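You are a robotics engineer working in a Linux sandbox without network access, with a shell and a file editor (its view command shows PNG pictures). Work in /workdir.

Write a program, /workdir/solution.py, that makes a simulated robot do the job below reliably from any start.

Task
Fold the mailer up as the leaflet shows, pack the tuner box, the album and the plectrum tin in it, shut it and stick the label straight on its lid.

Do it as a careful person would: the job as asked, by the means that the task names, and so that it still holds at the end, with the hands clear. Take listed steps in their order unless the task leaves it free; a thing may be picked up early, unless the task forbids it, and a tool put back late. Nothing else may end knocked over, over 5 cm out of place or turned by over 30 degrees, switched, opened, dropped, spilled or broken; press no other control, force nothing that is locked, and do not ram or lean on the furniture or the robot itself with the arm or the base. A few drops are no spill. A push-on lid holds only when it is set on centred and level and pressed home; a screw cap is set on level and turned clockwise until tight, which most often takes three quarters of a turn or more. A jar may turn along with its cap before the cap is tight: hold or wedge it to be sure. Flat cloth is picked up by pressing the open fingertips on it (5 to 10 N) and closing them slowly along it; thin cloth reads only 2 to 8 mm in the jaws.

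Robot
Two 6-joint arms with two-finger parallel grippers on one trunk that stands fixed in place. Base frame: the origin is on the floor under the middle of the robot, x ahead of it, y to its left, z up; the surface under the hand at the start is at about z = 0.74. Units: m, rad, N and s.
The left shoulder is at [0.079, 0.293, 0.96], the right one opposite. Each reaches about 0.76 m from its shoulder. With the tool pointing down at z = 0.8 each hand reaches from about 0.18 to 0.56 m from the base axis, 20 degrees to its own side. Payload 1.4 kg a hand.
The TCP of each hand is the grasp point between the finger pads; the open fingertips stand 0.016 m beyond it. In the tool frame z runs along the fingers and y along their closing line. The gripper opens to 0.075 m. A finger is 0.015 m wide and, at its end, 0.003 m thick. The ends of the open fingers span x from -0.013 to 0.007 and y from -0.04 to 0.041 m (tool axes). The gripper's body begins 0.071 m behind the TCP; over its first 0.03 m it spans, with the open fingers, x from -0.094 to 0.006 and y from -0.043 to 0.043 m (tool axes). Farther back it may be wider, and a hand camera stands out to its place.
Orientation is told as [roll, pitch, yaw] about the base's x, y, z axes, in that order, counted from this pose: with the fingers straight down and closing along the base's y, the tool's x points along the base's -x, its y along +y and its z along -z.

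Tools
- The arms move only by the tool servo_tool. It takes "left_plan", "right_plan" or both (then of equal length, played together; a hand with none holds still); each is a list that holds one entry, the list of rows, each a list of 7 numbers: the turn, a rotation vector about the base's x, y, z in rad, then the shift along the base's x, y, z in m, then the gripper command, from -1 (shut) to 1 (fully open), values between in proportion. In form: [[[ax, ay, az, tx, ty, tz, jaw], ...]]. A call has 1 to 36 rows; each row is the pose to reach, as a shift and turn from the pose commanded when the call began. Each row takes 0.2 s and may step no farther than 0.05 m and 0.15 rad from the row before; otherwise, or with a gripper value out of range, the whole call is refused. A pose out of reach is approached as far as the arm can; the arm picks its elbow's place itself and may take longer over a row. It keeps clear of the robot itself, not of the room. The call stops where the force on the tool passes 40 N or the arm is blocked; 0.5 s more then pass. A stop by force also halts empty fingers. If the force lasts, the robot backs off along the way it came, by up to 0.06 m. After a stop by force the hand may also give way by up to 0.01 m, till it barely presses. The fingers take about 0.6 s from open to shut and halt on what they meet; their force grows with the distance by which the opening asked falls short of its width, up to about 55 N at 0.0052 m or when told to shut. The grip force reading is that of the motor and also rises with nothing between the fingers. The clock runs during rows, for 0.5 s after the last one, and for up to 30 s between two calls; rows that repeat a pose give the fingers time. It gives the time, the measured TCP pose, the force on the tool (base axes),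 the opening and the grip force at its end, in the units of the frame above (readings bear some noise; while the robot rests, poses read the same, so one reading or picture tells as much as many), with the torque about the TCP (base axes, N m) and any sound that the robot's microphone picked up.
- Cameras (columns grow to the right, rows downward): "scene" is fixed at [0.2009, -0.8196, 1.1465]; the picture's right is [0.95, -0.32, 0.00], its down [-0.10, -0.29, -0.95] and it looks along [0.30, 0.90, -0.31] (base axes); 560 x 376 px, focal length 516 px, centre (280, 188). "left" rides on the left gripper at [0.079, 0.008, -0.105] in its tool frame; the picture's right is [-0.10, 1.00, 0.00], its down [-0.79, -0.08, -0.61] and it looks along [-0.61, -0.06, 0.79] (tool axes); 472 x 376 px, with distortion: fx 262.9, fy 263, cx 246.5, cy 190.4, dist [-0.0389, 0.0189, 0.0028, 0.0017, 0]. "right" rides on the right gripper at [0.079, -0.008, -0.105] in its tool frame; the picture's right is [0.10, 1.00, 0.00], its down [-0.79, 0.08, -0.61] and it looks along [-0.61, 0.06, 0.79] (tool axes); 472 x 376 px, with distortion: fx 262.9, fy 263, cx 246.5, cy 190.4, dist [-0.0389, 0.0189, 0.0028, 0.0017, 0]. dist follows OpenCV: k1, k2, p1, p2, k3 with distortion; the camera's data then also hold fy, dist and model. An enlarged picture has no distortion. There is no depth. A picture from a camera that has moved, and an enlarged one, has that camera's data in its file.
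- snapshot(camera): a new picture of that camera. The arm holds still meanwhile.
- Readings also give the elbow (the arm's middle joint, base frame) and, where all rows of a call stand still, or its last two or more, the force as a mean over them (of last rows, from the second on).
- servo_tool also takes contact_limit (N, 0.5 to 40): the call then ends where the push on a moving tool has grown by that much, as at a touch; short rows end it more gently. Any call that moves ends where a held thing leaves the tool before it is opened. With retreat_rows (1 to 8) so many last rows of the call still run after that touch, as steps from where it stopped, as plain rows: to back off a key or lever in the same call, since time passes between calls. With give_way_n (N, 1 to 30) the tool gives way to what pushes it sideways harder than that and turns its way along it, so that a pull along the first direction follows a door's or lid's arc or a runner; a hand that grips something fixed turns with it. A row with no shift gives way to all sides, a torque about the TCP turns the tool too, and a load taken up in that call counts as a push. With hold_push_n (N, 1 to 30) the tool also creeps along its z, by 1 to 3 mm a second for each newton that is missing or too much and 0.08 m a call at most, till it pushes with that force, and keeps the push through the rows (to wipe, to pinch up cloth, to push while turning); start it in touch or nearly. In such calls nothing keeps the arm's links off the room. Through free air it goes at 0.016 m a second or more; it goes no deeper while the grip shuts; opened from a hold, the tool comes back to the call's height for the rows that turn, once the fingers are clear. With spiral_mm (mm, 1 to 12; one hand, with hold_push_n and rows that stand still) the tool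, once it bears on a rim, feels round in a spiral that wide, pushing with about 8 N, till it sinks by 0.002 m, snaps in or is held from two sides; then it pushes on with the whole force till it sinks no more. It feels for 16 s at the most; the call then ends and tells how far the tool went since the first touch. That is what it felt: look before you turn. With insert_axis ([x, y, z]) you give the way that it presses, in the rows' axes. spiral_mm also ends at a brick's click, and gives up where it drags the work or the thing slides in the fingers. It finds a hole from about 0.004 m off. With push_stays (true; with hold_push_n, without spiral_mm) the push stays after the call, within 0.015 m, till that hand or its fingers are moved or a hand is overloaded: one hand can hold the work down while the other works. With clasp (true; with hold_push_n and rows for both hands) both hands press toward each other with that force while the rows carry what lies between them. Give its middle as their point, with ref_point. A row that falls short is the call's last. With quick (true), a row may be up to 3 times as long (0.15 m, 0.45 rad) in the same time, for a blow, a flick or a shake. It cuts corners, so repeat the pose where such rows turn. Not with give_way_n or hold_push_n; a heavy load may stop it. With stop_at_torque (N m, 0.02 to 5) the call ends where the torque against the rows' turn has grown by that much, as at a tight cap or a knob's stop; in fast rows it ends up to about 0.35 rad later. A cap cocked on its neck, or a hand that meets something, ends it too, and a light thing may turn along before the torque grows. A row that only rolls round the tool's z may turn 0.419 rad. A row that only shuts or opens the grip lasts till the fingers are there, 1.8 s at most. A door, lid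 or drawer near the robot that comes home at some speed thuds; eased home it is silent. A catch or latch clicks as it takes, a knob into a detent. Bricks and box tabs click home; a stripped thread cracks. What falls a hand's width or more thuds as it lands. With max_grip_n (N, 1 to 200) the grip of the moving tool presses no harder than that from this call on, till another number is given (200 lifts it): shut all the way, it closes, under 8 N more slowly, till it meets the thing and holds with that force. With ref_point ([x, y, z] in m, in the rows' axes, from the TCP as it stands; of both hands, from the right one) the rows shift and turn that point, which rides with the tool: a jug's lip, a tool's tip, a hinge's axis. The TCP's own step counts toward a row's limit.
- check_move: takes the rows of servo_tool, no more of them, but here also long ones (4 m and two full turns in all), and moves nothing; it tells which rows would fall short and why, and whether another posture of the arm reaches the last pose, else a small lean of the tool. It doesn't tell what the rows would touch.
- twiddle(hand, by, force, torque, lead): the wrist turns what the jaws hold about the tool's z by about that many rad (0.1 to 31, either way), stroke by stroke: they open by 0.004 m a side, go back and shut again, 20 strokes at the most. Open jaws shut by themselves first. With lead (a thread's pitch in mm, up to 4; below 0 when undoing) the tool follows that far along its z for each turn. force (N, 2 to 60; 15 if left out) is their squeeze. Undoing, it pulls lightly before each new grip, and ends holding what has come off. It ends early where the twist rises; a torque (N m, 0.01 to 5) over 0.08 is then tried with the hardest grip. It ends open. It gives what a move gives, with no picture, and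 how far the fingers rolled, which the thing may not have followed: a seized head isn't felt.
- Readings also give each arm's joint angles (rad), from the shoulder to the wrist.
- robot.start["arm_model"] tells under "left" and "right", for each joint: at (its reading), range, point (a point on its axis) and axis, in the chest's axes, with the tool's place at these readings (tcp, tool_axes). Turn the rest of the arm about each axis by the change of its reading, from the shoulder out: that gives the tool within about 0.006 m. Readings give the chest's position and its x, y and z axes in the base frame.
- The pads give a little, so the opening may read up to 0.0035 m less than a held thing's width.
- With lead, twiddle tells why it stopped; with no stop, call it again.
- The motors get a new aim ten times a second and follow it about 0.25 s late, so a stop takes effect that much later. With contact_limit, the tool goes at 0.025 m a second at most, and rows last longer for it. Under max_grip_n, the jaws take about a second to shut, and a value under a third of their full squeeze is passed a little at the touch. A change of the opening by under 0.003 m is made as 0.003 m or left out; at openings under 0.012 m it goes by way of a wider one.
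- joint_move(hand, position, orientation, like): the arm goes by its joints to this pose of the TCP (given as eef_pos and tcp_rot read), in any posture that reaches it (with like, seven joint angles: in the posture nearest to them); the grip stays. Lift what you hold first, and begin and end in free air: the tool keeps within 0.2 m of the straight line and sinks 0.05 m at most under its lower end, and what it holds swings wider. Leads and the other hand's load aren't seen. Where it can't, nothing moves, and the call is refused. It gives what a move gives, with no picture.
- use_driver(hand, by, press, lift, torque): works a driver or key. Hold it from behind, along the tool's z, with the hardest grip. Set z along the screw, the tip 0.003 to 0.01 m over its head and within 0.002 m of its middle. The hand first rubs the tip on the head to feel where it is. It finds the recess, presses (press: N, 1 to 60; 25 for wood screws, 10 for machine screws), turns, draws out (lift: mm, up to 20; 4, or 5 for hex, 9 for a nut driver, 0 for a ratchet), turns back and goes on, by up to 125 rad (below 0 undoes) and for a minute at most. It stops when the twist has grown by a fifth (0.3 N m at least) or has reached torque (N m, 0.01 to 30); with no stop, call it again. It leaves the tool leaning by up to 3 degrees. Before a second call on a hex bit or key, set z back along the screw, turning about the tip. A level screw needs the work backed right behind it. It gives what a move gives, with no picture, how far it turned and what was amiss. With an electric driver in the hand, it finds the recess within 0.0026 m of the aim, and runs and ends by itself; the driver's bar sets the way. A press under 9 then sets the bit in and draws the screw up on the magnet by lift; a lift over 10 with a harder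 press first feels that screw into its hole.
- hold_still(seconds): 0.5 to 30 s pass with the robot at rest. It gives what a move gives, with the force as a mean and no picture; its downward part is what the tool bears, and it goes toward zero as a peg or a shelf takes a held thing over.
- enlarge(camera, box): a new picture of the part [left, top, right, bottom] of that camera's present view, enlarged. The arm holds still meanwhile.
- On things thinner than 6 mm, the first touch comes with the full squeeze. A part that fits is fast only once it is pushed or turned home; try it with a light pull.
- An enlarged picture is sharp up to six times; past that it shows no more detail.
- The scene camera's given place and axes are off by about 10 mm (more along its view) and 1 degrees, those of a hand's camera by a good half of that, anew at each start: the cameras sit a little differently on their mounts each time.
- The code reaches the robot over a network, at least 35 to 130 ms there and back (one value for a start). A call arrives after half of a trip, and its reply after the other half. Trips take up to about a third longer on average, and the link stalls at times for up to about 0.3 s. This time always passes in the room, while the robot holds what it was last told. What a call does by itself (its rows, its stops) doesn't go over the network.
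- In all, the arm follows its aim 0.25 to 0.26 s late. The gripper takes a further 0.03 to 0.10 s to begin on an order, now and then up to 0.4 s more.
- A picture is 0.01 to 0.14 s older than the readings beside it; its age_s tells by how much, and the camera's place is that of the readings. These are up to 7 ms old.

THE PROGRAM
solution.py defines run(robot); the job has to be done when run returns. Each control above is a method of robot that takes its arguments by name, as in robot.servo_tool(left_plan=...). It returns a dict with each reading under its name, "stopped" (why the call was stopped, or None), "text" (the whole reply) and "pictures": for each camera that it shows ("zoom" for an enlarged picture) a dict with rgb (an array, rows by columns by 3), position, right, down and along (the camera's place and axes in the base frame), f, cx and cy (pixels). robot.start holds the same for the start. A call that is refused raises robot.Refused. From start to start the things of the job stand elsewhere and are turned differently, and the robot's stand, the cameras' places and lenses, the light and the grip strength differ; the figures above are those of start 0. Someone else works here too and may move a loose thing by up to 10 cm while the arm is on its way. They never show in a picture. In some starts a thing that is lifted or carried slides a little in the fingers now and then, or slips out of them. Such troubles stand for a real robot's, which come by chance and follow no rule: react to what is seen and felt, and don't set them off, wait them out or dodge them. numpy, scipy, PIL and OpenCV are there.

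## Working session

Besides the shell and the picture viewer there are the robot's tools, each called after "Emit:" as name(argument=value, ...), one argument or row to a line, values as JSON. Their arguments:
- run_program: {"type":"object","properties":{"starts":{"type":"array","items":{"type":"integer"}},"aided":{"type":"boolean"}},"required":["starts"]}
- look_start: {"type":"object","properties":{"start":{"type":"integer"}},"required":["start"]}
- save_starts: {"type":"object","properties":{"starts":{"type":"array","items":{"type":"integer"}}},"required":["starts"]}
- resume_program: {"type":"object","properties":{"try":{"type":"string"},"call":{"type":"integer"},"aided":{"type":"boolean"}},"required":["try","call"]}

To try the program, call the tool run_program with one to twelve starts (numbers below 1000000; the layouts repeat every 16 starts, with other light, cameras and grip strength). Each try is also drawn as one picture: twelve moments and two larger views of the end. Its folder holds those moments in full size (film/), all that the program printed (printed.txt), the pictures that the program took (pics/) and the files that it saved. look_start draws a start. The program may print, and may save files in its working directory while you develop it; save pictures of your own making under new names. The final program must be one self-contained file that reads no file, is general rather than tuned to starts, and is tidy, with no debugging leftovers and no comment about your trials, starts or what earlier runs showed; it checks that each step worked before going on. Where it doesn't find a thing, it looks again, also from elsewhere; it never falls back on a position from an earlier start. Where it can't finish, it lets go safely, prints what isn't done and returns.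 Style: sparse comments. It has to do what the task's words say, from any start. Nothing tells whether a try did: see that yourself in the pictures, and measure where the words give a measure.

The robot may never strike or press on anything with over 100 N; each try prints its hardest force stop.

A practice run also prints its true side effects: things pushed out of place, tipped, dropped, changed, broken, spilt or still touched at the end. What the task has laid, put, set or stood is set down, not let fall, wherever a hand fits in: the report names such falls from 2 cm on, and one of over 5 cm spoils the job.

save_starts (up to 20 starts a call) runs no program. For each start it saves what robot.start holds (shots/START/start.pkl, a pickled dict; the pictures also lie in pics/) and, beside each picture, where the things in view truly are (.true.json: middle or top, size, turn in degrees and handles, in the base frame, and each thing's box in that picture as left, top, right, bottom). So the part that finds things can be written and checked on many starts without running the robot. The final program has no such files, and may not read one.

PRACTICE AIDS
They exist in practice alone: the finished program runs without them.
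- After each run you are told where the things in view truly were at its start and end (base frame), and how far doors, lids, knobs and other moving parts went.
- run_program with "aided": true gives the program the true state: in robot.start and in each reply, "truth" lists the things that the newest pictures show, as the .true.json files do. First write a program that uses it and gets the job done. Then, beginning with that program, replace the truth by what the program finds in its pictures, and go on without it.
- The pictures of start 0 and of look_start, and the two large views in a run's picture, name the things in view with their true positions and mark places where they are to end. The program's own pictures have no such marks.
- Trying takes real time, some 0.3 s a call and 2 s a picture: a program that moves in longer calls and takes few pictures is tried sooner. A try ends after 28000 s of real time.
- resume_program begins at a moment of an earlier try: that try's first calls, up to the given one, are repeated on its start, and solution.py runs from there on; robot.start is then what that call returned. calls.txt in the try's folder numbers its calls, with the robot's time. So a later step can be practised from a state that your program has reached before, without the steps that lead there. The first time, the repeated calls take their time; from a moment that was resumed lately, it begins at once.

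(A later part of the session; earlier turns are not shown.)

```bash
cd /workdir; grep -n "RIM\|^def \|^class " src/vision.py; sed -n '/^def card_mask/,/^def fit_mount/p' src/vision.py | head -60; cat lib.py | head -30; tail -30 runs/053_start3/log.txt | cut -c1-200
```

```text
8:def mirrored(half):
12:def blank_panels():
40:def panel_poses(angles):
47:def inside(poly, pts):
55:def rim_points(step=0.005):
70:def half_planes(outline):
77:def carries(a, b):
82:RIM_PANEL, RIM_AT, RIM_ALONG, RIM_OUT, RIM_CUT = rim_points()
88:class View:
130:def frames(C, angles):
134:def each(F, P):
138:def silhouette(view, F, shrink=1):
149:def visible_edges(view, F, which=None):
151:    i = np.arange(len(RIM_PANEL)) if which is None else np.flatnonzero(which[RIM_PANEL])
153:    sight = eyes[RIM_PANEL[i]] - RIM_AT[i]
155:    cut = RIM_CUT[i] & (np.sum(sight * RIM_OUT[i], 1) > 0.2)
158:    panel, at = RIM_PANEL[i], RIM_AT[i] + MID * face[:, None] * Z
171:    along = view.project(each(F[panel], at + 1e-4 * RIM_ALONG[i])) - px
172:    off = view.project(each(F[panel], at + 1e-4 * np.where(cut[:, None], -face[:, None] * Z, RIM_OUT[i]))) - px
180:def find_steps(view, px, normal, reach, tone=None):
199:def nudge(T, x):
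203:def fit_view(view, C0, angles, reaches=(24, 14, 8, 5, 3), sigma=(0.02, 0.08)):
220:def card_mask(view):
231:def find_blank(view, step=0.004):
254:def finger_edges(view, camera, width, reach):
279:def fit_mount(views):
292:def block(view, solids, grow=4):
def card_mask(view):
    r, g, b = np.moveaxis(view.im, 2, 0)
    warm = (r > 60) & (r > 0.9 * g) & (g > 0.55 * r) & (b < 0.8 * g) & (view.blocked == 0)
    if warm.sum() < 500:
        return warm, warm
    ratio = np.clip(b / (g + 1), 0, 1)
    cut = cv2.threshold((ratio[warm] * 255).astype(np.uint8), 0, 1, cv2.THRESH_OTSU)[0] / 255
    card = warm & (ratio < np.clip(cut, 0.3, 0.52))
    return card, warm & ~card


def find_blank(view, step=0.004):
    """Coarse pose of the flat blank on the table, by matching its shape against the yellow."""
    x, y = np.meshgrid(np.arange(-0.1, 1.05, step), np.arange(-0.7, 0.6, step), indexing="ij")
    Q = app(inv(view.T), np.stack([x, y, 0 * x + TABLE + THICK], -1))
    px = view.project(Q)
    card, table = card_mask(view)
    seen = view.free(px) & (Q[..., 2] > 0.05) & (np.linalg.norm(Q[..., :2], axis=-1) < 1.3 * Q[..., 2])
    votes = (view.sample(card.astype(np.float32) - table, px) * seen).astype(np.float32)
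    n, best = int(0.34 / step), (-np.inf, None)
    for yaw in np.arange(-60, 61, 3) * D:
        R, shape = rv(Z * yaw), np.zeros((2 * n + 1, 2 * n + 1), np.float32)
        for p in PANELS.values():
            cv2.fillPoly(shape, [np.round(((p[3] @ R[:2, :2].T)[:, ::-1] / step + n) * 16).astype(np.int32)], 1, shift=4)
        score = cv2.matchTemplate(votes, shape, cv2.TM_CCORR)
        i, j = np.unravel_index(score.argmax(), score.shape)
        if score[i, j] > best[0]:
            best = score[i, j], pose(R, [x[i + n, 0], y[0, j + n], TABLE])
    return best[1]


FINGER_OUTLINE = np.array([[5.6, 18.5, -54], [5.3, 7.8, -27.7], [5, 3.3, -0.6], [5, 0.5, 0], [-7.3, 0.5, 0], [-32.7, 1.2, -30]]) / 1000


def finger_edges(view, camera, width, reach):
    """The fingers' silhouettes: model points, where they are seen and the normals there."""
    P, along = [], []
    for s in (-1, 1):
        W = (FINGER_OUTLINE + [0, width / 2, 0]) * [1, s, 1]
        for a, b, n in zip(W, W[1:], (10, 12, 2, 4, 14)):
            P.append(a + (b - a) * ((np.arange(n) + 0.5) / n)[:, None])
            along.append(np.tile(unit(b - a) * s, (n, 1)))
    P, along, C = np.vstack(P), np.vstack(along), inv(camera)
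    px = view.project(app(C, P))
    t = view.project(app(C, P + 1e-4 * along)) - px
    normal = np.c_[-t[:, 1], t[:, 0]] / np.linalg.norm(t, axis=1)[:, None]
    s = np.arange(-reach - 1.5, reach + 1.51, 0.5)
    y = view.sample(view.im.mean(2), px[:, None] + s[None, :, None] * normal[:, None])
    slope = y[:, 4:] - y[:, :-4]
    slope, s = slope * (slope > 0.25 * y[:, 4:]), s[2:-2]
    i, k = np.arange(len(px)), np.clip(slope.argmax(1), 1, len(s) - 2)
    a, b, c = slope[i, k - 1], slope[i, k], slope[i, k + 1]
    sub = np.clip(0.25 * (c - a) / np.maximum(2 * b - a - c, 1e-6), -0.5, 0.5)
    return P[b > 8], (px + (s[k] + sub)[:, None] * normal)[b > 8], normal[b > 8]


MOUNT_SIGMA = np.array([0.0035, 0.0035, 0.006, 0.007, 0.007, 0.007])


def fit_mount(views):
import pickle,glob,os,sys,json,time
for _n in open('/workdir/srcs').read().split(): exec(open('/workdir/'+_n).read())
np.set_printoptions(suppress=True,linewidth=200,precision=2)
def log(*a): print(*a)
def draw(view,C,angles,sc=1):
    im=cv2.resize(view.rgb[:,:,::-1],None,fx=sc,fy=sc,interpolation=cv2.INTER_CUBIC)
    n,at,px,nm=visible_edges(view,frames(C,angles))
    for p in px: cv2.circle(im,tuple(np.round((p+0.5)*sc-0.5).astype(int).tolist()),1,(255,0,0),-1)
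    return im
def mont(ims,cols,out='/workdir/pics/m.png'):
    H=max(i.shape[0] for i in ims);W=max(i.shape[1] for i in ims)
    M=np.zeros((H*((len(ims)+cols-1)//cols),W*cols,3),np.uint8)
    for k,i in enumerate(ims): M[k//cols*H:k//cols*H+i.shape[0],k%cols*W:k%cols*W+i.shape[1]]=i
    cv2.imwrite(out,M)
def sketch(items,M,views=('top','side','front'),S=900,W=400,H=380,label=''):
    """items: list of ('arm',arm,q,width) / ('box',M,angles) / ('pts',P)"""
    out=[]
    for vw in views:
        A={'top':np.array([[0,-1,0],[-1,0,0]]),'side':np.array([[1,0,0],[0,0,-1]]),'front':np.array([[0,-1,0],[0,0,-1]])}[vw]
        c={'top':[0.04,0,0],'side':[0.03,0,0.16],'front':[0,0,0.16]}[vw]
        im=np.full((H,W,3),255,np.uint8)
        px=lambda P:np.round(((app(inv(M),P)-c)@A.T*S+[W/2,H/2])*16).astype(np.int32)
        for it in items:
            if it[0]=='box':
                for n,T in panel_poses(it[2]).items():
                    o=PANELS[n][3]; cv2.polylines(im,[px(app(it[1]@T,np.c_[o,0*o[:,0]+MID]))],True,(0,140,200),1,cv2.LINE_AA,4)
            elif it[0]=='pts':
                for p in px(it[1]): cv2.circle(im,tuple((p//16).tolist()),0,(90,90,90),-1)
            else:
                h,l=it[1].solids(it[2],it[3])
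  look 186 3 share 0.75 moved [-5. -4.] -3.0 err [1.3 1.2] 0.6 fear_l 92/87.0(0.2)
   travel left 12 0.024
   travel right 12 0.022
  look 194 3 share 0.84 moved [ 2. -2.] -0.9 err [2.8 0.4] 0.6 front 84/None(0.9) fear_l 86/86.1(0.6) fear_r 88/86.9(0.8)
== saved fears call 194 t 404.1
[0. 0. 1. 0. 0. 0. 0. 0. 0. 0. 0. 0. 1. 2.] 2.824708457861772 1
   travel left 14 0.015
   sight left 0.68 [-2.3 -1.5 -4.9]
   travel right 14 0.029
    205  {'bear_l': 155.6, 'fear_r': 86.8, 'back': 73.5, 'fear_l': 86.0} ([0.379, 0.009, 0.741], -97.0, 0)
   travel right 14 0.029
   travel left 12 0.052
  look 214 3 share 0.83 moved [-1. -0.] -0.2 err [2.1 0.1] 0.5 back 74/73.3(0.3) bear_l 90/90.1(0.7)
== saved bear1 call 214 t 458.6
[  2.  16. 112.  25.   9.   5.   3.   1.   0.   0.   0.   0.   0.   1.] 5.432781995386699 1
   travel right 14 0.012
   sight right 0.67 [-0.6 -1.2  0. ]
   travel left 14 0.03
    226  {'bear_r': 157.8, 'bear_l': 90.1, 'back': 71.3, 'lid': -1.3} ([0.379, 0.008, 0.741], -97.0, 0)
   travel left 14 0.03
   travel right 14 0.053
  look 235 3 share 0.82 moved [-0. -0.] -0.0 err [1.8 1.1] 0.5 back 70/71.3(0.4) bear_r 92/91.4(0.8)
== saved bear-1 call 235 t 517.3
[9. 0. 1. 0. 1. 0. 0.]
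   travel left 14 0.029
   sight left 0.61 [1.3 3.6 3.2]
    243  {'wing_l': -1.2, 'lid': 1.0, 'outer_l': 1.1, 'back': 90.8} ([0.376, 0.003, 0.744], -95.0, 1)
   travel left 14 0.035
  look 249 3 share 0.84 moved [-3. -6.] 1.7 err [1.6 0.9] 0.2 back 87/88.2(0.6) lid 2/1.1(0.5)
== saved stood call 249 t 554.6
```

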